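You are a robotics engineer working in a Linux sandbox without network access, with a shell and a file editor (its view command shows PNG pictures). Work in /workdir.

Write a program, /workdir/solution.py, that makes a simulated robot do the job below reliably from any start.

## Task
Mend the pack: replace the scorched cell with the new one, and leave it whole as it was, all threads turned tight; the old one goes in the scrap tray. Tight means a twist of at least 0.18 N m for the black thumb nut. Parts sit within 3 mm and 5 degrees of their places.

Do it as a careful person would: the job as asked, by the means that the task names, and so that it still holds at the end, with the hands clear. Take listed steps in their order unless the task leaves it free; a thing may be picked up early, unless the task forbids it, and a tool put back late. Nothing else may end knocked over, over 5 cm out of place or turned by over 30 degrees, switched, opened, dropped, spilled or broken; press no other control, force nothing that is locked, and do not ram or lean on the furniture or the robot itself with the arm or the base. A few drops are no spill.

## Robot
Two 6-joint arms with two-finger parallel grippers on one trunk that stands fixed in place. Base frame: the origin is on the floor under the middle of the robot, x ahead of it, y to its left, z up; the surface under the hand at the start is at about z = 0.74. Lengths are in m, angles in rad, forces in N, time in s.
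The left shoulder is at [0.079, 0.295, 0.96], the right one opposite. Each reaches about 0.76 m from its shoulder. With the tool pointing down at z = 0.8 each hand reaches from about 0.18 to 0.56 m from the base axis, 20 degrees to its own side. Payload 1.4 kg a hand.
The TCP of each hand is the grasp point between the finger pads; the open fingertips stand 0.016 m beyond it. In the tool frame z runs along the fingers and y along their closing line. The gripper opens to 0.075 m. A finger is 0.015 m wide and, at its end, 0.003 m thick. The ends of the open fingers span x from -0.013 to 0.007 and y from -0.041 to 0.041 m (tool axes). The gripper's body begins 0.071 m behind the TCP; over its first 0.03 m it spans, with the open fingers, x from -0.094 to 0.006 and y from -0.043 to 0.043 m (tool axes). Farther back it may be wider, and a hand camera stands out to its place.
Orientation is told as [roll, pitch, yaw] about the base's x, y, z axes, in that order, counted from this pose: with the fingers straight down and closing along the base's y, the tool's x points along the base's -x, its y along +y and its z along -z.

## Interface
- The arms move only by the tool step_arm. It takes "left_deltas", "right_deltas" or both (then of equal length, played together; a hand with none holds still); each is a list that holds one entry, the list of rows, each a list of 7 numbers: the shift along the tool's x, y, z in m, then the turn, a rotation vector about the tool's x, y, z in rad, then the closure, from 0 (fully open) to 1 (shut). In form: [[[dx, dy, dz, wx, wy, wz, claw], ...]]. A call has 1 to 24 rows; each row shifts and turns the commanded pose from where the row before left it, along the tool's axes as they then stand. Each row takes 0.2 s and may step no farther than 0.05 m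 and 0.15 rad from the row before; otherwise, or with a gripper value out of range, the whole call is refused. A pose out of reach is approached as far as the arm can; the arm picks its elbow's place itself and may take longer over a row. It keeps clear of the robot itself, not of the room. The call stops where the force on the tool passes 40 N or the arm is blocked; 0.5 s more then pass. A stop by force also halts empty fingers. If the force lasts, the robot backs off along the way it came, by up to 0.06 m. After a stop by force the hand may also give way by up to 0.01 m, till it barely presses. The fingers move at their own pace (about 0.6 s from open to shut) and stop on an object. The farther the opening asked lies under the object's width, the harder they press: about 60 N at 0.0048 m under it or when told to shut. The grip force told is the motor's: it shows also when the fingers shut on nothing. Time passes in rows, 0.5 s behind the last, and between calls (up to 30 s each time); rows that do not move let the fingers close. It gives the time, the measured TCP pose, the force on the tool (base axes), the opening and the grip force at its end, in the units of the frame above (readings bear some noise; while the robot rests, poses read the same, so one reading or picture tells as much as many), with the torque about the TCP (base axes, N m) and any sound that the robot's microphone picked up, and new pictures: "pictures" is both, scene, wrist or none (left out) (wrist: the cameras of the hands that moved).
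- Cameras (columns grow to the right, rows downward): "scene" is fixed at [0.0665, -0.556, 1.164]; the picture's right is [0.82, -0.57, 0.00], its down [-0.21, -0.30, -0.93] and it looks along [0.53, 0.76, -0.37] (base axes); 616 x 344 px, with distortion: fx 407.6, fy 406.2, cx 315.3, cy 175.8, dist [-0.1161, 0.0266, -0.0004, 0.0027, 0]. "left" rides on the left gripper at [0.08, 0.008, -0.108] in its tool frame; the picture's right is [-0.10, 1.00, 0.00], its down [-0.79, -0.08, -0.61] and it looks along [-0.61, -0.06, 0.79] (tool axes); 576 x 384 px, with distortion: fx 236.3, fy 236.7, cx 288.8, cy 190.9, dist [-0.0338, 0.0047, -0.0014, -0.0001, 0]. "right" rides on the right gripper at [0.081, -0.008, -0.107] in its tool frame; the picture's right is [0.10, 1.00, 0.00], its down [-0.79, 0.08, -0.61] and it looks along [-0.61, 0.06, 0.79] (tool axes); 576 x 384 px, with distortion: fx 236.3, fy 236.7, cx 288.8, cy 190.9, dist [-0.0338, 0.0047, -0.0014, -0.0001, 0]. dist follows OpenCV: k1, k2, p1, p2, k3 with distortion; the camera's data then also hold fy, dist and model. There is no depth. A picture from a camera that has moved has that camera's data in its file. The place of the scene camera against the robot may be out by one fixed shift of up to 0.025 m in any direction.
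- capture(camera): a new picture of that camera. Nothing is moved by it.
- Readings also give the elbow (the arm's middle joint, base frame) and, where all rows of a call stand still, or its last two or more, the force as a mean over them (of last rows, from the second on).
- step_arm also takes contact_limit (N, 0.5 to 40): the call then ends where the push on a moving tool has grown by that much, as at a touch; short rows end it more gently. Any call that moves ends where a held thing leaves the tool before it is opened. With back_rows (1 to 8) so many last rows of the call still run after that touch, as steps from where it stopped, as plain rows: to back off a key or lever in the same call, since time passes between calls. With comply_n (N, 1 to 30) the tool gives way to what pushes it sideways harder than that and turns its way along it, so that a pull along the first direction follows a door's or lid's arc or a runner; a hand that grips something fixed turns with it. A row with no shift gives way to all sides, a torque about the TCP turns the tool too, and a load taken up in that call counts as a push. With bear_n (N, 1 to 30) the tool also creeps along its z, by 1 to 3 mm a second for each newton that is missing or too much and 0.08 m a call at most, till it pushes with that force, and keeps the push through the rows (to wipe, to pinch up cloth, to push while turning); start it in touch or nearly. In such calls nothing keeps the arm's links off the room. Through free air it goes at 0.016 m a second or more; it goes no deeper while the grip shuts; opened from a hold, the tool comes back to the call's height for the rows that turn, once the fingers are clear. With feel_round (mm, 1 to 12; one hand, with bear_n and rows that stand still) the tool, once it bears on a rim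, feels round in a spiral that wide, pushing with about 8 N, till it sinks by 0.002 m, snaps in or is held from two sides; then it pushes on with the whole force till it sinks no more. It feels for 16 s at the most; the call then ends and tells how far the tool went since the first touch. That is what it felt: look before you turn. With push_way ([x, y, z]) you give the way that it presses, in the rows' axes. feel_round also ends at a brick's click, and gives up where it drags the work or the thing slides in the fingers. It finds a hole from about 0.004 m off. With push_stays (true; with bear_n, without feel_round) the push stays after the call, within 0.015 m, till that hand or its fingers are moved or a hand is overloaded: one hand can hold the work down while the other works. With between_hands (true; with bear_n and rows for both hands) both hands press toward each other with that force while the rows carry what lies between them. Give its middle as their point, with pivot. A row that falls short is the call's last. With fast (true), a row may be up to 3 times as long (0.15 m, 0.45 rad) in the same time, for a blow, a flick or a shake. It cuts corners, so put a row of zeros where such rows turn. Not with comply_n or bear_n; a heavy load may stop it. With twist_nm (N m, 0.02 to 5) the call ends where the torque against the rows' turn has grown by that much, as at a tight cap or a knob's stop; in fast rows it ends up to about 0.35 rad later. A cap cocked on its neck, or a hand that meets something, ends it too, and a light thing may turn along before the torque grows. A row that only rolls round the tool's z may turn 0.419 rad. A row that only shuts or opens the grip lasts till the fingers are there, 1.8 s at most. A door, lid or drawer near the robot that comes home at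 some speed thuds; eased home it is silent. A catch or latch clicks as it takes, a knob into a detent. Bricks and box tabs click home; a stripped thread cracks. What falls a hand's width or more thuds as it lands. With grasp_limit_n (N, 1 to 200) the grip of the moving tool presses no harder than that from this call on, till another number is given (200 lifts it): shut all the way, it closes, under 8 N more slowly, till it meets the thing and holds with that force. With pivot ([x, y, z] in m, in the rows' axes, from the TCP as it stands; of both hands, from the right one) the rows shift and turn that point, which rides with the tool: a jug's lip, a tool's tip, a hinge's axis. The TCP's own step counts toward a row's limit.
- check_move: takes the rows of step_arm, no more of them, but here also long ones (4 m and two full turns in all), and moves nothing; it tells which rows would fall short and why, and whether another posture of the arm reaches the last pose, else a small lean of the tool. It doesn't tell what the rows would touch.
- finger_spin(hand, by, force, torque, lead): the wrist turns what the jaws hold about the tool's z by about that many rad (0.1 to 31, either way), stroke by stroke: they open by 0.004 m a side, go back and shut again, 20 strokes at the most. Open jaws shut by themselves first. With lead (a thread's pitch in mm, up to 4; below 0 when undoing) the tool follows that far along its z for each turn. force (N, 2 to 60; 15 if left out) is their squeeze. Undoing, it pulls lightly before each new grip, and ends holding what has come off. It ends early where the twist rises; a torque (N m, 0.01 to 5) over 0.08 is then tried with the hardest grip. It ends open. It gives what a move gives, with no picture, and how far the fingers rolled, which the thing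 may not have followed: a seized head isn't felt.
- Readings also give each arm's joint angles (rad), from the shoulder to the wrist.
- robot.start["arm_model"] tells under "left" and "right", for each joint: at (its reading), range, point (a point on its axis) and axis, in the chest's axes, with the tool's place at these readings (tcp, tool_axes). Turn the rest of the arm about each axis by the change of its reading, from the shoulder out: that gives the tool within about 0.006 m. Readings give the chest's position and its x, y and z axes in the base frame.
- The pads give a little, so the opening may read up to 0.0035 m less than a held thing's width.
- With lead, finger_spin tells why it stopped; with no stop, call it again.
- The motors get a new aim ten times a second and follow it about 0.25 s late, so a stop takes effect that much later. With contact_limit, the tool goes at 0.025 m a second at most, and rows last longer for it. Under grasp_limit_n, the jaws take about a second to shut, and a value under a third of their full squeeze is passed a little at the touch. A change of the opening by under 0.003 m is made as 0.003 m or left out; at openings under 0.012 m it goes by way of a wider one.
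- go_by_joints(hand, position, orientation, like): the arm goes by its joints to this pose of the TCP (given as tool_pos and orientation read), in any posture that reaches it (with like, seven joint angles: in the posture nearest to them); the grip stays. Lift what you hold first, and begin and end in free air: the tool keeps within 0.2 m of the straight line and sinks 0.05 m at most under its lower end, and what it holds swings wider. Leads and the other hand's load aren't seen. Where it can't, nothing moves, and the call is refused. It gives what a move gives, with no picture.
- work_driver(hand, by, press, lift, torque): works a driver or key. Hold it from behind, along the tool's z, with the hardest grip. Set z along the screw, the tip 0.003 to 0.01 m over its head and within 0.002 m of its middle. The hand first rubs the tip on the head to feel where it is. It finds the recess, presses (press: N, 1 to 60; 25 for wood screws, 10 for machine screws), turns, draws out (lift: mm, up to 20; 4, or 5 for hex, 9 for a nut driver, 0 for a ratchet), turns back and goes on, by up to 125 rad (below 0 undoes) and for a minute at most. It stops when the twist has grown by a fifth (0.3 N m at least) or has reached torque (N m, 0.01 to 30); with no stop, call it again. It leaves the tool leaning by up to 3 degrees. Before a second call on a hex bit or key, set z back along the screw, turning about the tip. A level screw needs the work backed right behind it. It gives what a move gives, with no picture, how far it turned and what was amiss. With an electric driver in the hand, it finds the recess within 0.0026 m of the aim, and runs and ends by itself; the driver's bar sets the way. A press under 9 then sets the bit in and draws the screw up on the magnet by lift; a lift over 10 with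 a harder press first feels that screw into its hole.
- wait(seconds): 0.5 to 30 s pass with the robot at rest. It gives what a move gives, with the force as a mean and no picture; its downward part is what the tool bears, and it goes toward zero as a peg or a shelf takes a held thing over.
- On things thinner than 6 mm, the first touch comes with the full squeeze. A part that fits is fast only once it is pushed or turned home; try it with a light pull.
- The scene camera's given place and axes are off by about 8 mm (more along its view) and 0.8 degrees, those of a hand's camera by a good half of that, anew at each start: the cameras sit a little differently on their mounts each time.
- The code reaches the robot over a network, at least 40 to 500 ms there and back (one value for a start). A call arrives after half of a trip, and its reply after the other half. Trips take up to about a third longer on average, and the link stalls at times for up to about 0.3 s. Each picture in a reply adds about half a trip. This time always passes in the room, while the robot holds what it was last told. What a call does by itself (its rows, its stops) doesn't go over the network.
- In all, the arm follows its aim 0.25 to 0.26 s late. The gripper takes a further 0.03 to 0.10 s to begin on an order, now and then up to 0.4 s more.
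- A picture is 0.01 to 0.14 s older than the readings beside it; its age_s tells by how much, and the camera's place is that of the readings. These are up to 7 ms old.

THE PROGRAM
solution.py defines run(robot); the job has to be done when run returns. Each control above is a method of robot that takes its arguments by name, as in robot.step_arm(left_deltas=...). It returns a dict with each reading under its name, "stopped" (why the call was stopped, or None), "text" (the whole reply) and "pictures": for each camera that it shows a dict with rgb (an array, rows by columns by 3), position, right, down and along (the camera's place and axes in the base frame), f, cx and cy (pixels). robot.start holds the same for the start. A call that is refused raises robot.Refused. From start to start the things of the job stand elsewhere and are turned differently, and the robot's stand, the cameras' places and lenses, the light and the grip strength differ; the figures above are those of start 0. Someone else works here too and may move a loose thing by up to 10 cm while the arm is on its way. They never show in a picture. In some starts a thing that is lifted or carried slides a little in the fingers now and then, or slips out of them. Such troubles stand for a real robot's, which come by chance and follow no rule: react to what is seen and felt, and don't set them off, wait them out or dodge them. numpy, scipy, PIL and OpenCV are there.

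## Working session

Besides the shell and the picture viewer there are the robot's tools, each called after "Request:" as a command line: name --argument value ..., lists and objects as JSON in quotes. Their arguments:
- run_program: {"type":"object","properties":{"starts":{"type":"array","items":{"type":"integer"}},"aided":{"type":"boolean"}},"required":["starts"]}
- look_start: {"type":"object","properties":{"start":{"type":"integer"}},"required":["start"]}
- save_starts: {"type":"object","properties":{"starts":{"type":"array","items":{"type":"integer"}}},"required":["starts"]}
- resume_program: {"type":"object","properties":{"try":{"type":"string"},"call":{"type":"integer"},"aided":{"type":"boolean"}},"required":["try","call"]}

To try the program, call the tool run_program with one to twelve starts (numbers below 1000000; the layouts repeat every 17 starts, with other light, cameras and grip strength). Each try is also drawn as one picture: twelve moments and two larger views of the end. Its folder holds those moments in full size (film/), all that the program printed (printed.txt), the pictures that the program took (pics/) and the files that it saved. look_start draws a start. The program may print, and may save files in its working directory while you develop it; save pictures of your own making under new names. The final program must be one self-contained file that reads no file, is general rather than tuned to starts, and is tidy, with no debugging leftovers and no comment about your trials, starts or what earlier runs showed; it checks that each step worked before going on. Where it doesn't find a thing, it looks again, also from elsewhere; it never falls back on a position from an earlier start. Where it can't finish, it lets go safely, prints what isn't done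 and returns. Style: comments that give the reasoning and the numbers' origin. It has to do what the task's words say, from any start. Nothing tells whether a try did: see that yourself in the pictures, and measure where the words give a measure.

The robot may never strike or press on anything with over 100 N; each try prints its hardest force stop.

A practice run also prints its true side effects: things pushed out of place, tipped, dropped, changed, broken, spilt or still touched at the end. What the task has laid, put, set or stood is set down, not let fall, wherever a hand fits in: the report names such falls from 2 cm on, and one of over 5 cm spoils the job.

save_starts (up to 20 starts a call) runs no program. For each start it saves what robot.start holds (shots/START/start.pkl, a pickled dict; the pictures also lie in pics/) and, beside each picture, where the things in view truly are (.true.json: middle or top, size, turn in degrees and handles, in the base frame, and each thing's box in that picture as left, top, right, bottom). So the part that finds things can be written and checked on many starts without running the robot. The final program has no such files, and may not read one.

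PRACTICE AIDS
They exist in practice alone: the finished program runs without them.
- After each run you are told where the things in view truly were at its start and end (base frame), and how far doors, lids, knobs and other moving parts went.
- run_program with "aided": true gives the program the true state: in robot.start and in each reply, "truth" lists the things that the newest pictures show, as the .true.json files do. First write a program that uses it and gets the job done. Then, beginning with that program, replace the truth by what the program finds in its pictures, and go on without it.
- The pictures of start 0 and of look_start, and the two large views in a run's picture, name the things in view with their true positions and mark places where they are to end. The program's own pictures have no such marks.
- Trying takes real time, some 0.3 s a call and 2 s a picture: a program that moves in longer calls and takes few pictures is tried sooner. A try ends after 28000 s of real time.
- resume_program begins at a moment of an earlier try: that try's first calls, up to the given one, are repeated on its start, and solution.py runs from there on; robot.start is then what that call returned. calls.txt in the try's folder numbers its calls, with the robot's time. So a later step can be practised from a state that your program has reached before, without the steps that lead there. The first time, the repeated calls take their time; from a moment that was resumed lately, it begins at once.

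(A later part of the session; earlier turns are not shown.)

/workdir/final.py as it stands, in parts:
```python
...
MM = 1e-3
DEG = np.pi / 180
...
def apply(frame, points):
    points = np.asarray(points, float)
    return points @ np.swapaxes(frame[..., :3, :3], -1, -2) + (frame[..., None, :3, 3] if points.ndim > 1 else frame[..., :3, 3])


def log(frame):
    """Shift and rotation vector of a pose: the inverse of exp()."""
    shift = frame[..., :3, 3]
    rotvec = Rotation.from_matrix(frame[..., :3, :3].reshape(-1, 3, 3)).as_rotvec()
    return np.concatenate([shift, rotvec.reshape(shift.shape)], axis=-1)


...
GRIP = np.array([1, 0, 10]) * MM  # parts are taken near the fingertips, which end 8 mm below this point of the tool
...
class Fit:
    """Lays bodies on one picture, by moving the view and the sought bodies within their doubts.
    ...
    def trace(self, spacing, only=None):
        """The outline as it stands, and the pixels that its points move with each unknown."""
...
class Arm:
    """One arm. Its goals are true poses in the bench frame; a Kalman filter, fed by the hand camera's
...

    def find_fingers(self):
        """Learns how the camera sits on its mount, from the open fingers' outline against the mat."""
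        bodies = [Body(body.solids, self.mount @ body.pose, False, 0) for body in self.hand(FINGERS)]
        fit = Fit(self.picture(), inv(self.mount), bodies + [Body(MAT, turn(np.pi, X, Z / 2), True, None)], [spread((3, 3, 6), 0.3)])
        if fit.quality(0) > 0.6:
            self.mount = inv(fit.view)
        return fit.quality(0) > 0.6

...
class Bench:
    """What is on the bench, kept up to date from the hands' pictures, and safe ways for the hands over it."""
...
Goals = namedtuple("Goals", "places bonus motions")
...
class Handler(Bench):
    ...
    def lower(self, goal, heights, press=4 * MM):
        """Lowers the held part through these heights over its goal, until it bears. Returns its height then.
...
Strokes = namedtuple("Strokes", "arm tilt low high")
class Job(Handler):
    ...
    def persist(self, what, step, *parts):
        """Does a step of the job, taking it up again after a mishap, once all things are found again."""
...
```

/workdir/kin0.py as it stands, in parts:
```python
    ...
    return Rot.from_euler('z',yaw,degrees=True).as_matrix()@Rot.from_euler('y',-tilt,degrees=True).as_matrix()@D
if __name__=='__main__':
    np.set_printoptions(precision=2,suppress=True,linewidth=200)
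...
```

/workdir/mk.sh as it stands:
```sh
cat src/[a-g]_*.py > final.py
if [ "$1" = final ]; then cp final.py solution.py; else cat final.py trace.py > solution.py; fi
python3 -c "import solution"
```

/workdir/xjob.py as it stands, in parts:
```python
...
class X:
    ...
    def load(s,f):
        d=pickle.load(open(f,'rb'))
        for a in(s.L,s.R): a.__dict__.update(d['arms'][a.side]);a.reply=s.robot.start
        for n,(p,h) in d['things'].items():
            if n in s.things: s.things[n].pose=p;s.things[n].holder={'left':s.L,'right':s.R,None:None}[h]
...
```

```bash
cd /workdir && cat src/f_hands.py
```

```text
# ---------------------------------------------------------------- picking and placing

# Where a part is to go: the poses that will do, a bonus for each, and the motions (in the bench frame)
# that the hand must be able to make from there.
Goals = namedtuple("Goals", "places bonus motions")
LIFT = up([0, 30 * MM])
REGRASP = 0.06  # the merit that one more putting down and picking up is worth


class Handler(Bench):
    """Moves parts about. A hand pose's merit is mainly the room, in rad, that it leaves the arm's joints."""

    def room(self, arm, shape, hands, relief, motions):
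        """The joints' room at these hand poses and through the motions; -1 where the hand would touch something."""
        flat = hands.reshape(-1, 4, 4)
        room = np.full(len(flat), -1.0)
        at = np.flatnonzero((flat[:, 2, 2] < -0.45) & (np.abs(flat[:, 2, 1]) < 0.3))  # pointing down, jaws about level
        at = at[relief.gap(flat[at], BODY_POINTS, 10 * MM) > 8 * MM]
        at = at[relief.gap(flat[at], np.vstack([finger_points(shape.opening), finger_points(shape.width)]), 3 * MM) > 2.5 * MM]
        room[at] = np.inf
        for motion in motions:
            room[at] = np.minimum(room[at], arm.solve(motion @ flat[at])[1])
            at = at[room[at] > 0]
        # A near miss counts like a cramped joint.
        room[at] = np.minimum(room[at], np.maximum(0.12, 10 * relief.gap(flat[at], BODY_POINTS, 20 * MM)))
        return room.reshape(hands.shape[:-2])

    def rate(self, arm, part, goals, grasps):
        """The merit of handling a part at each goal, in each of its spins, by each grasp."""
        hands = (goals.places[:, None] @ part.shape.spins)[:, :, None] @ grasps
        room = self.room(arm, part.shape, hands, self.relief(part), goals.motions)
        # At a tilt of 25 degrees a finger's wedge stands upright; from the front the camera sees the most.
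        taste = -0.1 * np.abs(hands[..., 2, 0] + np.sin(25 * DEG)) - 0.3 * np.abs(hands[..., 2, 1]) - 0.03 * hands[..., 0, 0]
        merit = np.minimum(room, 0.25) + taste - 0.03 * (arm is not self.arm) + np.reshape(goals.bonus, (-1, 1, 1))
        return np.where(room > 0.06, merit, -np.inf)

    def space(self, part, places):
        """How far the part would be, at these poses, from anything but bare mat."""
        free = self.bare & (self.relief(part).within(Relief.CELL) == 0)
        free = cv2.distanceTransform(free.astype(np.uint8), cv2.DIST_L2, 5) * Relief.CELL
        return free[Relief.cells(apply(places, part.shape.sparse))].min(-1)

    def clearings(self, part, rest, yaws, count, apart):
        """The best few places on the mat before the pack where the part can be put down in this rest."""
        spots = Relief.FLOOR[::4, ::4].reshape(-1, 3)
        spots = spots[(spots[:, 0] < -0.06) & (norm(spots[:, :2] - part.nook, axis=1) < 0.3)]
        places = pose(spots)[:, None] @ turn(yaws) @ rest
        space = self.space(part, places)
        bonus = np.where(space > 15 * MM, 3 * np.minimum(space - 35 * MM, 0), -np.inf) - 0.5 * norm(spots[:, :2] - part.nook, axis=1)[:, None]
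        best, chosen = bonus.max(1), []
        while len(chosen) < count and best.max() > -np.inf:
            chosen.append(best.argmax())
            best[norm(spots - spots[chosen[-1]], axis=1) < apart] = -np.inf
        fine = bonus[chosen] > -np.inf
        return Goals(places[chosen][fine], bonus[chosen][fine], LIFT)

    def detours(self, part, direct):
        """Ways to a goal by putting the part down and taking it anew, from the merits of the direct ones.

        Returns the merit of each arm's each grasp, and the places to put it down with the merit of going on.
        """
        shape = part.shape
        halts = [self.clearings(part, rest, np.arange(0, 360 if abs(rest[2, 2]) < 0.5 else 1, 30) * DEG, 5, 80 * MM) for rest in shape.rests[:2]]
        halts = Goals(np.vstack([halt.places for halt in halts]), 0, LIFT)
        tables = np.array([self.rate(arm, part, halts, shape.grasps).max(1) for arm in self.arms])  # arm, halt, grasp
        held = direct
        for _ in range(3):
            onward = np.minimum(tables, held[:, None]).max((0, 2), initial=-np.inf) - REGRASP
            held = np.maximum(direct, np.minimum(tables, onward[:, None]).max(1, initial=-np.inf))
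        return held, halts, onward

    def direct(self, part, goals):
        """For each arm and grasp, the merit of the best goal."""
        return np.array([self.rate(arm, part, goals, part.shape.grasps).max((0, 1), initial=-np.inf) for arm in self.arms])

    def fetch(self, part, goals):
        """Gets the part into a hand so that it can be brought to one of the goals, and returns that one."""
        shape = part.shape
        for _ in range(4):
            if not part.holder:
                here = Goals(part.pose[None], 0, up([0, shape.draw if part.seated else 30 * MM]))
                picks = np.array([self.rate(arm, part, here, shape.grasps)[0] for arm in self.arms])  # arm, spin, grasp
                held = self.direct(part, goals)
                if np.minimum(picks.max(1), held).max() < 0:
                    held = self.detours(part, held)[0]
                # The weaker end decides, and the other breaks ties.
                merit = np.minimum(picks, held[:, None]) + 0.1 * (picks + held[:, None])
                if merit.max() == -np.inf:
                    raise Mishap(f"no grasp brings the {part.name} to its place")
                arm, spin, grasp = np.unravel_index(merit.argmax(), merit.shape)
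                if self.arms[arm] is not self.arm:
                    self.use(self.arms[arm])
                self.pick(part, shape.spins[spin] @ shape.grasps[grasp])
            elif part.holder is not self.arm:
                self.use(part.holder)
            goal = self.best_goal(part, goals)
            if goal is not None:
                return goal
            _, halts, onward = self.detours(part, self.direct(part, goals))
            halt = self.best_goal(part, halts, onward)
            if halt is None:
                raise Mishap(f"there is no place to take the {part.name} anew")
            self.set_down(part, halt)
        raise Mishap(f"the {part.name} doesn't come to lie right")

    def best_goal(self, part, goals, onward=np.inf):
        """The best of the goals for the part as it is held, or None."""
        merit, onward = self.rate(self.arm, part, goals, inv(part.pose)[None])[..., 0], np.reshape(onward, (-1, 1))
        merit = np.minimum(merit, onward) + 0.1 * merit
        if merit.max(initial=-np.inf) == -np.inf:
            return None
        place, spin = np.unravel_index(merit.argmax(), merit.shape)
        return goals.places[place] @ part.shape.spins[spin]

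    def watch(self, thing, shift, angle):
        """Looks at a thing, which has to be where it was."""
        if not self.look(thing, shift, angle):
            raise Mishap(f"the {thing.name} isn't where it was")
        for other in self.lost():
            if not self.spot(other):
                raise Mishap(f"the {other.name} isn't where it was")

    def pick(self, part, grasp):
        """Takes the part by this grasp, looking all the way down, and draws it clear."""
        arm, shape = self.arm, part.shape
        leeway = 1 if part.seated else 3
        self.travel(part.pose @ grasp)
        arm.play(arm.pause(1, shape.opening))
        self.watch(part, leeway, leeway)
        if not part.seated:
            now, flipped = (self.sight.agreement(shape, part.pose @ flip) for flip in (shape.flips[0], shape.flips[-1]))
            if flipped > now + 0.1:
                part.pose = part.pose @ shape.flips[-1]
                raise Mishap(f"the {part.name} is the other way round")
            if self.room(arm, shape, part.pose @ grasp, self.relief(part), LIFT[:1]) < 0:
                raise Mishap(f"the {part.name} needs another grasp")
        for height in (28 * MM, 0):  # at the first, the fingertips are just above the part
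            arm.move(up(height) @ part.pose @ grasp)
            self.watch(part, 1.5, 1.5)
            arm.settle(part.pose @ grasp if height == 0 else up(height) @ part.pose @ grasp, [GRIP], 2.5 * MM if height else 1 * MM)
        arm.play(arm.pause(1, 0), grasp_limit_n=shape.force)
        if abs(arm.width - shape.width) > 4 * MM:
            arm.play(arm.pause(1, shape.opening))
            raise Mishap(f"the fingers missed the {part.name}")
        draw = shape.draw if part.seated else 15 * MM
        start = arm.tool
        self.hold(part)
        self.rise(start, draw)
        self.look()

    def hold(self, part):
        """Notes that the jaws have shut on the part, which centres it between them."""
        place = inv(self.arm.tool) @ part.pose
        part.pose = part.taken = pose(-apply(place, part.shape.grip * Z)[1] * Y) @ place
        part.holder, part.seated, self.arm.held = self.arm, False, part

    def rise(self, start, height):
        """Raises the hand straight up from this pose, in steps that keep it from dragging the pack sideways."""
        arm = self.arm
        for step in np.linspace(0, height, int(np.ceil(height / (9 * MM))) + 1)[1:]:
            arm.correct(arm.sideways(start, GRIP), 0.5)
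            arm.move(up(step) @ start, 0.005)

    def lower(self, goal, heights, press=4 * MM):
        """Lowers the held part through these heights over its goal, until it bears. Returns its height then.

        It bears when it has fallen behind its aim by `press`; the arm pushes with about 1.4 N for each mm.
        """
        arm, part = self.arm, self.arm.held
        hand, point = goal @ inv(part.pose), apply(part.pose, part.shape.middle)
        least = (arm.read - arm.aim)[2, 3]
        for height in heights:
            arm.correct(arm.sideways(hand, point), 0.5)
            arm.move(up(height) @ hand, 0.005)
            lag = (arm.read - arm.aim)[2, 3]
            least = min(least, lag)
            if lag > least + press:
                arm.move(up(height + lag - least - 1 * MM) @ hand, 0.005)
                break
        return apply(arm.tool, point)[2] - apply(hand, point)[2]

    def let_go(self, floor):
        """Opens the jaws and sees that the part stays put."""
        arm, part = self.arm, self.arm.held
        part.pose, part.floor, part.holder, arm.held = arm.tool @ part.pose, floor, None, None
        arm.play(arm.pause(1, part.shape.opening))
        self.watch(part, 2, 2)

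    def set_down(self, part, goal, into=None):
        """Stands the held part on the mat, or in the tray `into`."""
        arm = self.arm
        self.travel(goal @ inv(part.pose))
        for height in (30 * MM, 10 * MM):
            if into:
                before = into.middle
                self.watch(into, 3, 2)
                goal = pose((into.middle - before) * [1, 1, 0]) @ goal
            else:
                self.look()
            if self.lost() or not into and self.space(part, goal) < 8 * MM:
                raise Mishap(f"the place for the {part.name} isn't free")
            if self.room(arm, part.shape, goal @ inv(part.pose), self.relief(), LIFT[:1]) < 0:
                raise Mishap(f"the {part.name} has shifted in the fingers")
            arm.move(up(height) @ goal @ inv(part.pose))
        if self.lower(goal, np.arange(6, -13, -3) * MM) > 7 * MM:
            raise Mishap(f"something is in the way of the {part.name}")
        self.let_go(apply(goal, part.shape.points)[:, 2].min())

    def insert(self, part, goal):
        """Lowers the held part into the pack until it bears on its seat."""
        arm, shape = self.arm, part.shape

        def hand(height, offset=(0, 0, 0)):
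            return pose(offset) @ up(height) @ goal @ inv(part.pose)

        # What is held hides much of the pack, so the first look is taken from a little aside.
        self.travel(hand(shape.draw, -45 * MM * X), roughly=True)
        self.look()
        self.travel(hand(0))
        self.look()
        if self.room(arm, shape, hand(0), self.relief(), up([0, shape.draw])) < 0.02:
            raise Mishap(f"the {part.name} has shifted in the fingers")
        over = shape.entry + 7 * MM
        if shape.draw > over + 10 * MM:  # a cell first passes between its neighbours, with 4 mm to spare
            arm.move(hand(shape.draw + 3 * MM))
            arm.settle(hand(shape.draw + 3 * MM), apply(part.pose, shape.keys), 1.2 * MM, level=True)
            if self.lower(goal, np.linspace(shape.draw, over, 6)) > over + 6 * MM:
                raise Mishap(f"the {part.name} doesn't pass")
        # A picture tells the least along its line of sight, so the retries go that way first.
        ahead, aside = unit(hand(0)[:3, 0] * [1, 1, 0]), hand(0)[:3, 1]
        for a, b in ((0, 0), (1, 0), (-1, 0), (0, 1), (0, -1), (2, 0), (-2, 0), (0, 0)):
            offset = (a * ahead + b * aside) * 1.1 * MM
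            arm.move(hand(over, offset), 0.005)
            arm.wound[:] = 0
            self.look()
            arm.move(hand(shape.entry + 1.5 * MM, offset), 0.003)
            arm.settle(hand(shape.entry + 1.5 * MM, offset), apply(part.pose, shape.keys), 0.5 * MM, level=True)
            heights = np.r_[shape.entry - np.arange(0, 9, 2) * MM, np.arange(shape.entry - 12 * MM, -2 * MM, -4 * MM)]
            heights = np.r_[heights, heights[-1] - np.arange(2.5, 11, 2.5) * MM]
            if self.lower(pose(offset) @ goal, heights) < min(3 * MM, shape.entry / 2):
                return
        raise Mishap(f"the {part.name} doesn't go in")
```

```bash
cd /workdir && cat src/g_job.py
```

```text
# ---------------------------------------------------------------- the job

PITCH = 1 * MM
NUT_FREE = NUT_SEAT + 5.8 * MM  # a nut leaves its thread here, still 2.5 mm down over the stud's tip
# The tilted hand turns a nut about the upright, between the yaws `low` and `high`, and goes back with open jaws.
Strokes = namedtuple("Strokes", "arm tilt low high")


class Job(Handler):

    def plan_strokes(self, nut):
        """The arm and tilt with the longest stroke at this nut."""
        yaws, relief, plans = np.arange(-200, 201, 5) * DEG, self.relief(nut), []
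        for arm in self.arms:
            for tilt in np.arange(20, 46, 5) * DEG:
                hands = tool_pose(apply(nut.seat, NUT.grip * Z), yaws, tilt)
                fine = self.room(arm, NUT, hands, relief, up([0, 16 * MM])) > 0.08
                ends = np.flatnonzero(np.diff(np.r_[0, fine, 0])).reshape(-1, 2)
                for first, last in ends:
                    span = min(yaws[last - 1] - yaws[first], 180 * DEG)
                    middle = (yaws[last - 1] + yaws[first]) / 2
                    merit = span - 1.5 * abs(tilt - 25 * DEG) - 20 * DEG * (arm is not self.arm)
                    plans.append((merit, Strokes(arm, tilt, middle - span / 2, middle + span / 2)))
        plans = [plan for plan in plans if plan[1].high - plan[1].low > 30 * DEG]
        if not plans:
            raise Unfinished(f"neither arm can turn the {nut.name}")
        return max(plans, key=lambda plan: plan[0])[1]

    @staticmethod
    def at_nut(nut, strokes, yaw, rise=0):
        """The hand round the nut at this yaw, raised by `rise`."""
        return up(nut.floor - NUT_SEAT + rise) @ tool_pose(apply(nut.seat, NUT.grip * Z), yaw, strokes.tilt)

    @staticmethod
    def set_height(nut, height):
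        nut.floor = float(np.clip(height, NUT_SEAT, NUT_FREE))
        nut.pose = up(nut.floor - NUT_SEAT) @ nut.seat

    def nut_height(self, nut):
        """Looks at a nut on its stud and returns its height as seen."""
        if not self.look(nut, 0.4, 0):
            nut.seated = False
            raise Mishap(f"the {nut.name} is off its stud")
        height = nut.pose[2, 3]
        self.set_height(nut, nut.floor)
        return height

    def reach_nut(self, nut, strokes, first, other):
        """Brings the open jaws round the nut at the yaw `first`, with looks over the whole stroke from `other`."""
        if strokes.arm is not self.arm:
            self.use(strokes.arm)
        for yaw in (other, (first + other) / 2, first):
            self.travel(self.at_nut(nut, strokes, yaw))
            self.look()
        self.arm.play(self.arm.pause(1, NUT.opening))
        self.arm.move(self.at_nut(nut, strokes, first))

    def stroke(self, nut, strokes, start, end, **options):
        """Shuts the jaws on the nut and turns it, following its thread. Returns whether a twist stopped it."""
        arm = self.arm
        arm.wound[:] = 0
        arm.settle(self.at_nut(nut, strokes, start), [GRIP], 1 * MM)
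        arm.play(arm.pause(1, 0), grasp_limit_n=NUT.force)
        if abs(arm.width - NUT.width) > 4 * MM:
            arm.play(arm.pause(1, NUT.opening))
            raise Mishap(f"the fingers missed the {nut.name}")
        yaws = np.linspace(start, end, 25)
        rises = np.clip(nut.floor + (yaws - start) / TURN * PITCH, NUT_SEAT, NUT_FREE) - nut.floor
        stopped = arm.play(arm.rows(self.at_nut(nut, strokes, yaws, rises), 0.04), **options)
        self.set_height(nut, nut.floor + (self.yaw(start) - start) / TURN * PITCH)
        return stopped

    def yaw(self, near):
        """The hand's yaw, within half a turn of `near`."""
        jaws = self.arm.tool[:3, 1]
        return near + (np.arctan2(-jaws[0], jaws[1]) - near + np.pi) % TURN - np.pi

    def go_back(self, nut, strokes, start):
        """Opens the jaws and takes them round the nut to the start of the next stroke."""
        arm = self.arm
        yaws = np.linspace(np.clip(self.yaw((strokes.low + strokes.high) / 2), strokes.low, strokes.high), start, 25)
        arm.play(arm.pause(3, NUT.opening) + arm.rows(self.at_nut(nut, strokes, yaws), 0.04))

    def unscrew(self, nut):
        """Turns the nut off its thread, and ends holding it."""
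        strokes = self.plan_strokes(nut)
        span = strokes.high - strokes.low
        self.reach_nut(nut, strokes, strokes.low, strokes.high)
        # The last stroke straddles the thread's end, so that the nut isn't let go once it is free.
        turning = max((NUT_FREE + 0.2 * MM - nut.floor) / PITCH * TURN - span / 2, 0)
        count = int(np.ceil(turning / span))
        for index, sweep in enumerate([turning / max(count, 1)] * count + [span] * int(np.ceil(3 * TURN / span))):
            if index % 4 == 0 or index >= count - 1:
                self.nut_height(nut)
            self.stroke(nut, strokes, strokes.low, strokes.low + sweep)
            if index >= count and self.lift_off(nut):
                return
            self.go_back(nut, strokes, strokes.low)
        raise Unfinished(f"the {nut.name} doesn't come off")

    def lift_off(self, nut):
        """Raises the gripped nut a little. If the pack comes along, it is still on its thread and is put back."""
        arm, start = self.arm, self.arm.tool
        self.hold(nut)
        self.rise(start, 7 * MM)
        # The pack's end may have risen with it, so this view is left loose and isn't learnt from.
        doubt = nut.doubt(inv(nut.pose) @ pose(GRIP), spread((1.5, 0.5, 1.5), 1))
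        fit = self.fit(arm.picture(), {nut: (nut.pose, doubt)}, unsteady=spread(1.5, 1))
        if (inv(fit.view) @ fit.pose(1))[2, 3] > NUT_FREE + 2 * MM:
            self.rise(up(7 * MM) @ start, NUT.draw - 5 * MM)
            self.look()
            return True
        arm.move(start, 0.005)
        nut.holder, nut.seated, arm.held = None, True, None
        self.set_height(nut, NUT_FREE)
        return False

    def start_nut(self, nut):
        """Puts the nut on its stud and turns it onto the thread before it is let go."""
        stud, tip = nut.seat[:3, 3], up(NUT_FREE - NUT_SEAT) @ nut.seat
        goal = self.fetch(nut, Goals(tip[None], 0, np.vstack([up([0, NUT.draw]), turn(np.array([-45, -90]) * DEG, Z, stud)])))
        arm = self.arm
        self.insert(nut, goal)
        hands = up(-1.5 * MM) @ turn(np.arange(0, -181, -5) * DEG, Z, stud) @ goal @ inv(nut.pose)
        hands = hands[np.logical_and.accumulate(arm.solve(hands)[1] > 0.03)]
        arm.play(arm.rows(hands, 0.04))
        nut.holder, nut.seated, arm.held = None, True, None
        self.set_height(nut, NUT_FREE - 0.3 * MM)
        arm.play(arm.pause(1, NUT.opening))
        self.nut_height(nut)

    def screw_on(self, nut):
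        """Runs the nut down and turns it tight."""
        if not nut.seated:
            self.start_nut(nut)
        strokes = self.plan_strokes(nut)
        span = strokes.high - strokes.low
        self.reach_nut(nut, strokes, strokes.high, strokes.low)
        for index in range(int(9 * TURN / span)):
            if index % 4 == 0:
                seen = self.nut_height(nut)
                if abs(seen - nut.floor) > 1 * MM:
                    self.set_height(nut, seen)
            if self.stroke(nut, strokes, strokes.high, strokes.low, twist_nm=0.3) and self.is_tight(nut, strokes):
                self.arm.play(self.arm.pause(1, NUT.opening))
                if self.nut_height(nut) < NUT_SEAT + 1.2 * MM:
                    return self.set_height(nut, NUT_SEAT)
                self.unscrew(nut)
                raise Mishap(f"the {nut.name} jammed above the cover")
            self.go_back(nut, strokes, strokes.high)
        raise Unfinished(f"the {nut.name} doesn't get tight")

    def is_tight(self, nut, strokes):
        """Turns the gripped nut on by small steps, and tells whether the twist at rest gets to 0.38 N m.

        That is the 0.18 asked for and 0.2 for the joints' friction in the reading. The jaws slip at about 0.55.
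        """
        arm = self.arm
        yaw = self.yaw((strokes.low + strokes.high) / 2)
        for yaw in np.arange(yaw - 3 * DEG, max(yaw - 30 * DEG, strokes.low - 4 * DEG), -4 * DEG):
            arm.play(arm.rows(self.at_nut(nut, strokes, yaw)) + arm.pause(3))
            if arm.reply[arm.name + "_torque"][2] > 0.38:
                return True
        return False

    def put_aside(self, part):
        """Stands a part upright on the mat."""
        if part.holder or part.seated or part.floor > 1 * MM or part.pose[2, 2] < 0.9:
            yaws = np.array([0] if part.shape.is_round else [0, -20, 20]) * DEG
            self.set_down(part, self.fetch(part, self.clearings(part, part.shape.rests[0], yaws, 20, 30 * MM)))

    def take_off(self, part):
        if part.shape is NUT and part.seated:
            self.unscrew(part)
        self.put_aside(part)

    def find_scorched(self):
        """Tells the scorched cell from the others by its colours, and returns it."""
        for lookout in ((-60, 0, 150, 0, 25), (-60, 40, 150, -30, 25), (-70, -40, 170, 20, 15)):
            self.visit(lookout)
            odds = np.array([self.sight.agreement(SCORCHED_CELL, cell.pose) - self.sight.agreement(GOOD_CELL, cell.pose) for cell in self.cells])
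            if (odds > 0).sum() == 1:
                cell = self.cells[odds.argmax()]
                cell.name, cell.shape = "scorched cell", SCORCHED_CELL
                return cell
        raise Mishap("no one cell looks scorched")

    def in_tray(self, cell):
        return not cell.holder and (np.abs(apply(inv(self.tray.pose), cell.middle)) < np.array([45, 65, 45]) * MM).all()

    def scrap(self, cell):
        """Stands the cell in the scrap tray."""
        if not self.in_tray(cell):
            spots = np.array([(x, y, 4) for x in (-20, 0, 20) for y in (-40, -20, 0, 20, 40)]) * MM
            places = pose(apply(self.tray.shape.laid(self.tray.pose, 0), spots))
            self.set_down(cell, self.fetch(cell, Goals(places, -norm(spots, axis=1), up([0, 45 * MM]))), into=self.tray)
        if not self.in_tray(cell):
            raise Mishap("the scorched cell isn't in the tray")
        self.things.remove(cell)

    def is_home(self, part):
        """Whether the part lies in its seat: within 3 mm of it, the play that it has there, and fully down."""
        points = np.vstack([part.shape.keys, part.shape.middle])
        off = apply(part.pose, points) - apply(part.seat, points)
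        return norm(off[:, :2], axis=1).max() < 3 * MM and np.abs(off[:, 2]).max() < 1.5 * MM

    def put_back(self, part):
        """Brings a cell, the strip or the cover into its seat."""
        if part.holder or not self.is_home(part):
            self.insert(part, self.fetch(part, Goals(part.seat[None], 0, up([0, part.shape.draw]))))
            self.let_go(part.seat[2, 3])
        if not self.is_home(part):
            raise Mishap(f"the {part.name} isn't down in its seat")
        part.pose, part.seated = part.shape.laid(part.pose, part.seat[2, 3]), True

    def persist(self, what, step, *parts):
        """Does a step of the job, taking it up again after a mishap, once all things are found again."""
        self.doing = what
        for _ in range(8):
            try:
                for thing in self.lost() if self.sight else []:
                    self.find(thing)
                return step(*parts)
            except Mishap as mishap:
                print(f"While trying to {what}: {mishap}.")
                if not self.arm.held:
                    self.arm.play(self.arm.pause(1, max(self.arm.width, NUT.opening)))
        raise Unfinished("it went wrong eight times")

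    def mend(self):
        self.persist("look over the bench", self.survey)
        self.persist("stand the new cell up", self.put_aside, self.new_cell)
        for part in self.nuts + [self.cover, self.strip]:
            self.persist(f"take off the {part.name}", self.take_off, part)
        old = self.persist("find the scorched cell", self.find_scorched)
        self.persist("put the scorched cell in the tray", self.scrap, old)
        self.new_cell.seat = old.seat
        for part in (self.new_cell, self.strip, self.cover):
            self.persist(f"put in the {part.name}", self.put_back, part)
        for nut in self.nuts[::-1]:
            self.persist(f"screw on the {nut.name}", self.screw_on, nut)

    def retire(self):
        for arm in sorted(self.arms, key=lambda arm: arm is not self.arm):
            self.route(arm, arm.home)


def run(robot):
    job = Job(robot)
    try:
        job.mend()
        print("The pack is mended.")
    except Unfinished as reason:
        print(f"Not done: could not {job.doing}, as {reason}.")
    job.retire()
```

View /workdir/start0/pics/000_scene.png

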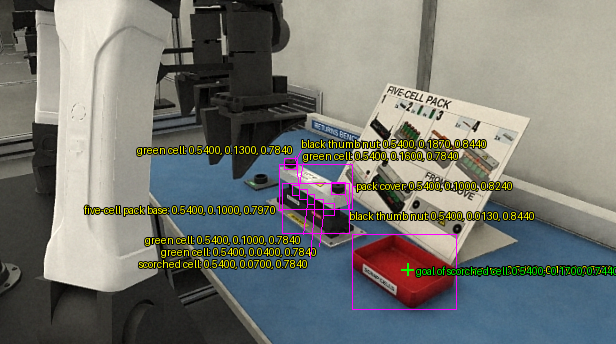

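```bash
cd /workdir && df -h . | tail -1 && du -sh runs && ls runs | tail -8 && ls runs/013_start1 && ls runs/013_start1/pics | head -12 && head -5 runs/013_start1/calls.txt | cut -c1-250; python3 - <<'E'
import pickle
s=pickle.load(open('shots/0/start.pkl','rb'))
print(s.keys())
print({k:(v if k!='rgb' else v.shape) for k,v in s['pictures']['left'].items()})
print(s['arm_model']['left'])
l=pickle.load(open('runs/004_start0/log.pkl','rb'))
print(type(l),len(l)); r=l[3]; 
print(r.keys() if isinstance(r,dict) else type(r))
print(r['text'] if isinstance(r,dict) else '')
print(r.get('truth',[])[:3])
E
```

```text
/dev/vda        252G  2.0G   80G   3% /
470M	runs
012_start1
013_start1
014_start1
015_start1
016_start1
016_start14
017_start1
017_start14
calls.txt
film
film.png
note.txt
pics
printed.txt
rec.pkl
solution.py
strip_off.pkl
260_left.json
260_left.png
266_left.json
266_left.png
269_left.json
269_left.png
271_left.json
271_left.png
280_left.json
280_left.png
284_left.json
284_left.png
1 1.9 s step_arm
2 4.7 s step_arm
3 5.6 s step_arm
4 7.9 s step_arm
5 8.9 s step_arm
dict_keys(['stopped', 'text', 'clock', 'left_tool_pos', 'left_orientation', 'left_force', 'left_torque', 'left_grip_width', 'left_gripper_force', 'left_joint angles', 'left_elbow', 'right_tool_pos', 'right_orientation', 'right_force', 'right_torque', 'right_grip_width', 'right_gripper_force', 'right_joint angles', 'right_elbow', 'chest position', 'chest axes', 'pictures', 'arm_model'])
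{'position': array([0.2481, 0.2286, 1.0927]), 'right': array([0.1006, 0.9949, 0.005 ]), 'down': array([ 0.7839, -0.0823,  0.6153]), 'along': array([ 0.6126, -0.058 , -0.7883]), 'f': 236.3, 'cx': 288.8, 'cy': 190.9, 'fy': 236.7, 'dist': array([-0.0338,  0.0047, -0.0014, -0.0001,  0.    ]), 'model': 'radial', 'age_s': 0.047, 'rgb': (384, 576, 3)}
{'at': [0.2508, 0.19024, 0.00017, 1.59314, 1.35525, 1.57586, 0.24644], 'range': [[-2.58309, 3.01942], [-1.53589, 2.05949], [0.0, 0.0], [0.03491, 3.05433], [-1.53589, 1.53589], [0.03491, 3.10669], [-2.05949, 2.05949]], 'point': [[0.06, 0.3, -0.0409], [0.0794, 0.295, 0.0], [0.0794, 0.295, 0.0], [0.1277, 0.2826, 0.2592], [0.372, 0.22, 0.2662], [0.4104, 0.2102, 0.1923], [0.3723, 0.2202, 0.1569]], 'axis': [[0.0, 0.0, -1.0], [0.2482, 0.9687, 0.0], [0.0, 0.0, 0.0], [0.2482, 0.9687, 0.0], [0.2482, 0.9687, 0.0], [0.9687, -0.2482, 0.003], [-0.0042, -0.0041, 1.0]], 'slides': [False, False, False, False, False, False, False], 'tcp': [0.3289, 0.2209, 0.0257], 'tool_axes': [[-1.0, 0.0043, -0.0041], [0.0043, 1.0, 0.0041], [0.0042, 0.0041, -1.0]]}
<class 'tuple'> 2Traceback (most recent call last):
  File "<stdin>", line 7, in <module>
IndexError: tuple index out of range
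```

```bash
cd /workdir && cat > trace.py <<'E'


# ======================================================= DEV ONLY
import pickle as _pk, time as _tm, traceback as _tb, sys as _sys, os as _os
_T = dict(job=None, depth=0, n=0, calls=0, out=None, tape=None, snaps=None, clock=0.0)
np.set_printoptions(precision=1, suppress=True, linewidth=200)
_SH = {k: v for k, v in globals().items() if isinstance(v, Shape)}

def _note(*a):
    if _T['out'] is None:
        _T['out'] = open('note.txt', 'w')
    print(f"{_T['clock']:6.1f} c{_T['calls']:<4d}" + ' ' * _T['depth'], *a, file=_T['out'], flush=True)

def _p(m):
    if m is None: return 'None'
    l = log(m)
    return f"[{l[0]/MM:.1f} {l[1]/MM:.1f} {l[2]/MM:.1f} | {l[3]/DEG:.1f} {l[4]/DEG:.1f} {l[5]/DEG:.1f}]"

def _hand(m):
    g = apply(m, GRIP) / MM
    return f"<{g[0]:.1f} {g[1]:.1f} {g[2]:.1f} yaw {np.arctan2(-m[0,1], m[1,1])/DEG:.0f} tilt {np.arctan2(-m[2,0], -m[2,2])/DEG:.0f} roll {np.arcsin(m[2,1])/DEG:.0f}>"

def _s(v):
    if isinstance(v, Thing): return v.name
    if isinstance(v, Arm): return v.name
    if isinstance(v, Goals): return f"Goals({len(v.places)})"
    if isinstance(v, Strokes): return f"Strokes({v.arm.name} tilt {v.tilt/DEG:.0f} {v.low/DEG:.0f}..{v.high/DEG:.0f})"
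    if isinstance(v, np.ndarray):
        if v.shape == (4, 4): return _hand(v) if v[2, 2] < -0.3 and abs(v[2, 1]) < 0.5 else _p(v)
        return f"array{v.shape}"
    if isinstance(v, (float, np.floating)): return f"{v:.4f}"
    if callable(v): return getattr(v, '__name__', 'fn')
    return str(v)[:60]

def _wrap(cls, name):
    inner = getattr(cls, name)
    def outer(self, *a, **k):
        _note(f"{name}({', '.join(map(_s, a))})")
        _T['depth'] += 1
        t = _tm.process_time()
        try:
            r = inner(self, *a, **k)
        except Exception as e:
            _T['depth'] -= 1
            _note(f"!! {name}: {type(e).__name__} {e}")
            raise
        _T['depth'] -= 1
        t = _tm.process_time() - t
        if r is not None or t > 2: _note(f"-> {_s(r)}" + (f"  cpu {t:.1f}" if t > 2 else ''))
        return r
    setattr(cls, name, outer)

def _pack(d):
    return {**d, 'rgb': cv2.imencode('.png', d['rgb'], [cv2.IMWRITE_PNG_COMPRESSION, 1])[1]}

def _state(job):
    arms = [{k: (job.things.index(v) if k == 'held' and v else v) for k, v in vars(a).items() if k not in ('robot', 'reply')} for a in job.arms]
    things = [{**vars(t), 'shape': next(k for k, v in _SH.items() if v is t.shape), 'holder': t.holder and t.holder.name} for t in job.things]
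    return dict(arms=arms, things=things, arm=job.arm.name, bare=np.packbits(job.bare))

class _Rec:
    def __init__(self, robot):
        self.robot, self.start, self.Refused = robot, robot.start, robot.Refused
        _T['tape'] = open('tape.pkl', 'wb'); _T['snaps'] = open('snaps.pkl', 'wb')
        _pk.dump(robot.start, _T['tape'])
    def __getattr__(self, name):
        def call(**k):
            r = getattr(self.robot, name)(**k)
            _T['calls'] += 1; _T['clock'] = r['clock']
            _pk.dump((name, k, {**r, 'pictures': {c: _pack(d) for c, d in r.get('pictures', {}).items()}}), _T['tape']); _T['tape'].flush()
            if r['stopped']: _note('STOP', r['stopped'])
            extra = [l for l in r['text'].split('\n') if 'sound' in l.lower() or 'heard' in l.lower() or 'short' in l.lower()]
            if extra: _note('TEXT', extra)
            return r
        return call

_picture = Arm.picture
def _snap(self):
    p = _picture(self)
    f, chain = _sys._getframe(1), []
    loc = f.f_locals
    args = dict(thing=loc['thing'] and _T['job'].things.index(loc['thing']), shift=loc['shift'], angle=loc['angle']) if f.f_code.co_name == 'look' else {}
    while f and len(chain) < 8:
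        if f.f_code.co_name not in ('outer', '<genexpr>'): chain.append(f.f_code.co_name)
        f = f.f_back
    _T['n'] += 1
    if _T['snaps']:
        _pk.dump(dict(n=_T['n'], call=_T['calls'], chain=chain, args=args, state=_state(_T['job']), picture=_pack(p.data), truth=self.reply.get('truth')), _T['snaps']); _T['snaps'].flush()
    return p
Arm.picture = _snap

_fit = Fit.__init__
def _fitted(self, *a):
    _fit(self, *a)
    if not _T.get('quiet'):
        _note('  fit', ' '.join(f"{int(f)}/{int(d)}" for f, d in zip(self.found, self.due)), 'view', self.shift[:3] / MM, self.shift[3:6] / DEG)
Fit.__init__ = _fitted

_look = Bench.look
def _looked(self, thing=None, *a):
    r = _look(self, thing, *a)
    arm = self.arm
    s = f"look#{_T['n']} {arm.name} {_hand(arm.tool)}"
    if thing: s += f" {thing.name} {r} {_p(thing.pose)}"
    if arm.held: s += f" HELD {_p(arm.tool @ arm.held.pose)} slid {_p(inv(arm.held.taken) @ arm.held.pose)}"
    _note(s)
    return r
Bench.look = _looked

_spot = Bench.spot
def _spotted(self, thing):
    t = _tm.process_time()
    _T['quiet'] = True
    r = _spot(self, thing)
    _T['quiet'] = False
    _note(f"spot {thing.name} {r} {_p(thing.pose) if r else ''} cpu {_tm.process_time() - t:.1f}")
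    return r
Bench.spot = _spotted

_play = Arm.play
def _played(self, rows, **k):
    try:
        return _play(self, rows, **k)
    finally:
        if 'pictures' not in k:
            _note(f"   . {self.name[0]} {len(rows)} {_hand(self.tool)} lag {(self.read - self.aim)[:3, 3] / MM} w {self.width / MM:.1f} F {np.array(self.reply[self.name + '_force'])} Tz {self.reply[self.name + '_torque'][2]}")
Arm.play = _played

for _c, _names in ((Arm, 'find_fingers'), (Bench, 'find find_pack survey use'), (Handler, 'fetch detours best_goal pick lower let_go set_down insert'),
                   (Job, 'plan_strokes nut_height unscrew lift_off start_nut screw_on is_tight find_scorched scrap put_back persist retire')):
    for _n in _names.split():
        if hasattr(_c, _n): _wrap(_c, _n)

_init = Job.__init__
def _made(self, robot):
    _T['job'] = self
    _init(self, robot)
Job.__init__ = _made

_run = run
def run(robot):
    try:
        _run(_Rec(robot))
    except BaseException:
        _note(_tb.format_exc())
        print(_tb.format_exc()[-600:])
    _note('cpu total', _tm.process_time())
E
cat > only_survey.py <<'E'

def _mend(self):
    self.persist("look over the bench", self.survey)
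    for t in self.things:
        if not t.seated:
            _note('THING', t.name, t.missing, _p(t.pose))
    _pk.dump(_state(self), open('state.pkl', 'wb'))
Job.mend = _mend
E
sh mk.sh && cat only_survey.py >> solution.py
cat > fake.py <<'E'
"""Kinematic stand-in for the robot, with pictures ray-cast from the program's own shapes."""
import pickle, json, sys, os, time, numpy as np
src = open('/workdir/final.py').read() + open('/workdir/trace.py').read()
exec(compile(src, '/workdir/solution.py', 'exec'))
def truth(start):
    out = {}
    for c in ('scene', 'left', 'right'):
        d = json.load(open(f'/workdir/shots/{start}/pics/000_{c}.true.json'))
        for t in (d if isinstance(d, list) else d['things']):
            out.setdefault(t['name'], t)
    return out
E
python3 - <<'E'
import json
print(json.load(open('/workdir/shots/0/pics/000_left.true.json')))
E
```

```text
{'time_s': 0.0, 'things': [{'name': 'green cell', 'centre': [0.54, 0.16, 0.784], 'size': [0.026, 0.026, 0.065], 'yaw': -90.0, 'tilt': 0, 'foot_top_z': [0.752, 0.817], 'box': [253, 211, 268, 219]}, {'name': 'green cell', 'centre': [0.54, 0.13, 0.784], 'size': [0.026, 0.026, 0.065], 'yaw': -90.0, 'tilt': 0, 'foot_top_z': [0.752, 0.817], 'box': [237, 211, 252, 220]}, {'name': 'green cell', 'centre': [0.54, 0.1, 0.784], 'size': [0.026, 0.026, 0.065], 'yaw': -90.0, 'tilt': 0, 'foot_top_z': [0.752, 0.817], 'box': [230, 213, 236, 220]}, {'name': 'new cell', 'centre': [0.616, 0.311, 0.772], 'size': [0.026, 0.026, 0.065], 'yaw': -177.0, 'tilt': 0, 'foot_top_z': [0.74, 0.805], 'box': [332, 222, 351, 254]}, {'name': 'green cell', 'centre': [0.54, 0.04, 0.784], 'size': [0.026, 0.026, 0.065], 'yaw': -90.0, 'tilt': 0, 'foot_top_z': [0.752, 0.817]}, {'name': 'pack cover', 'centre': [0.54, 0.1, 0.824], 'size':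 [0.204, 0.048, 0.025], 'yaw': -90.0, 'tilt': 0, 'foot_top_z': [0.811, 0.836], 'box': [155, 217, 285, 251]}, {'name': 'black thumb nut', 'centre': [0.54, 0.187, 0.844], 'size': [0.028, 0.028, 0.016], 'yaw': -90.0, 'tilt': 0, 'foot_top_z': [0.836, 0.852], 'box': [265, 236, 284, 253]}, {'name': 'black thumb nut', 'centre': [0.54, 0.013, 0.844], 'size': [0.028, 0.028, 0.016], 'yaw': -90.0, 'tilt': 0, 'foot_top_z': [0.836, 0.852]}, {'name': 'scorched cell', 'centre': [0.54, 0.07, 0.784], 'size': [0.026, 0.026, 0.065], 'yaw': -90.0, 'tilt': 0, 'foot_top_z': [0.752, 0.817]}, {'name': 'scrap', 'top': [0.54, -0.17, 0.744], 'size': [0.144, 0.104], 'yaw': -90.0}, {'name': 'five-cell pack base', 'centre': [0.54, 0.1, 0.797], 'size': [0.196, 0.044, 0.097], 'yaw': -90.0, 'tilt': 0, 'foot_top_z': [0.748, 0.845], 'box': [170, 195, 283, 223]}, {'name': 'scrap tray', 'centre': [0.54, -0.17, 0.757], 'size': [0.15, 0.11, 0.035], 'yaw': -90.0, 'tilt': 0, 'foot_top_z': [0.74, 0.775], 'box': [36, 187, 145, 242]}]}
```

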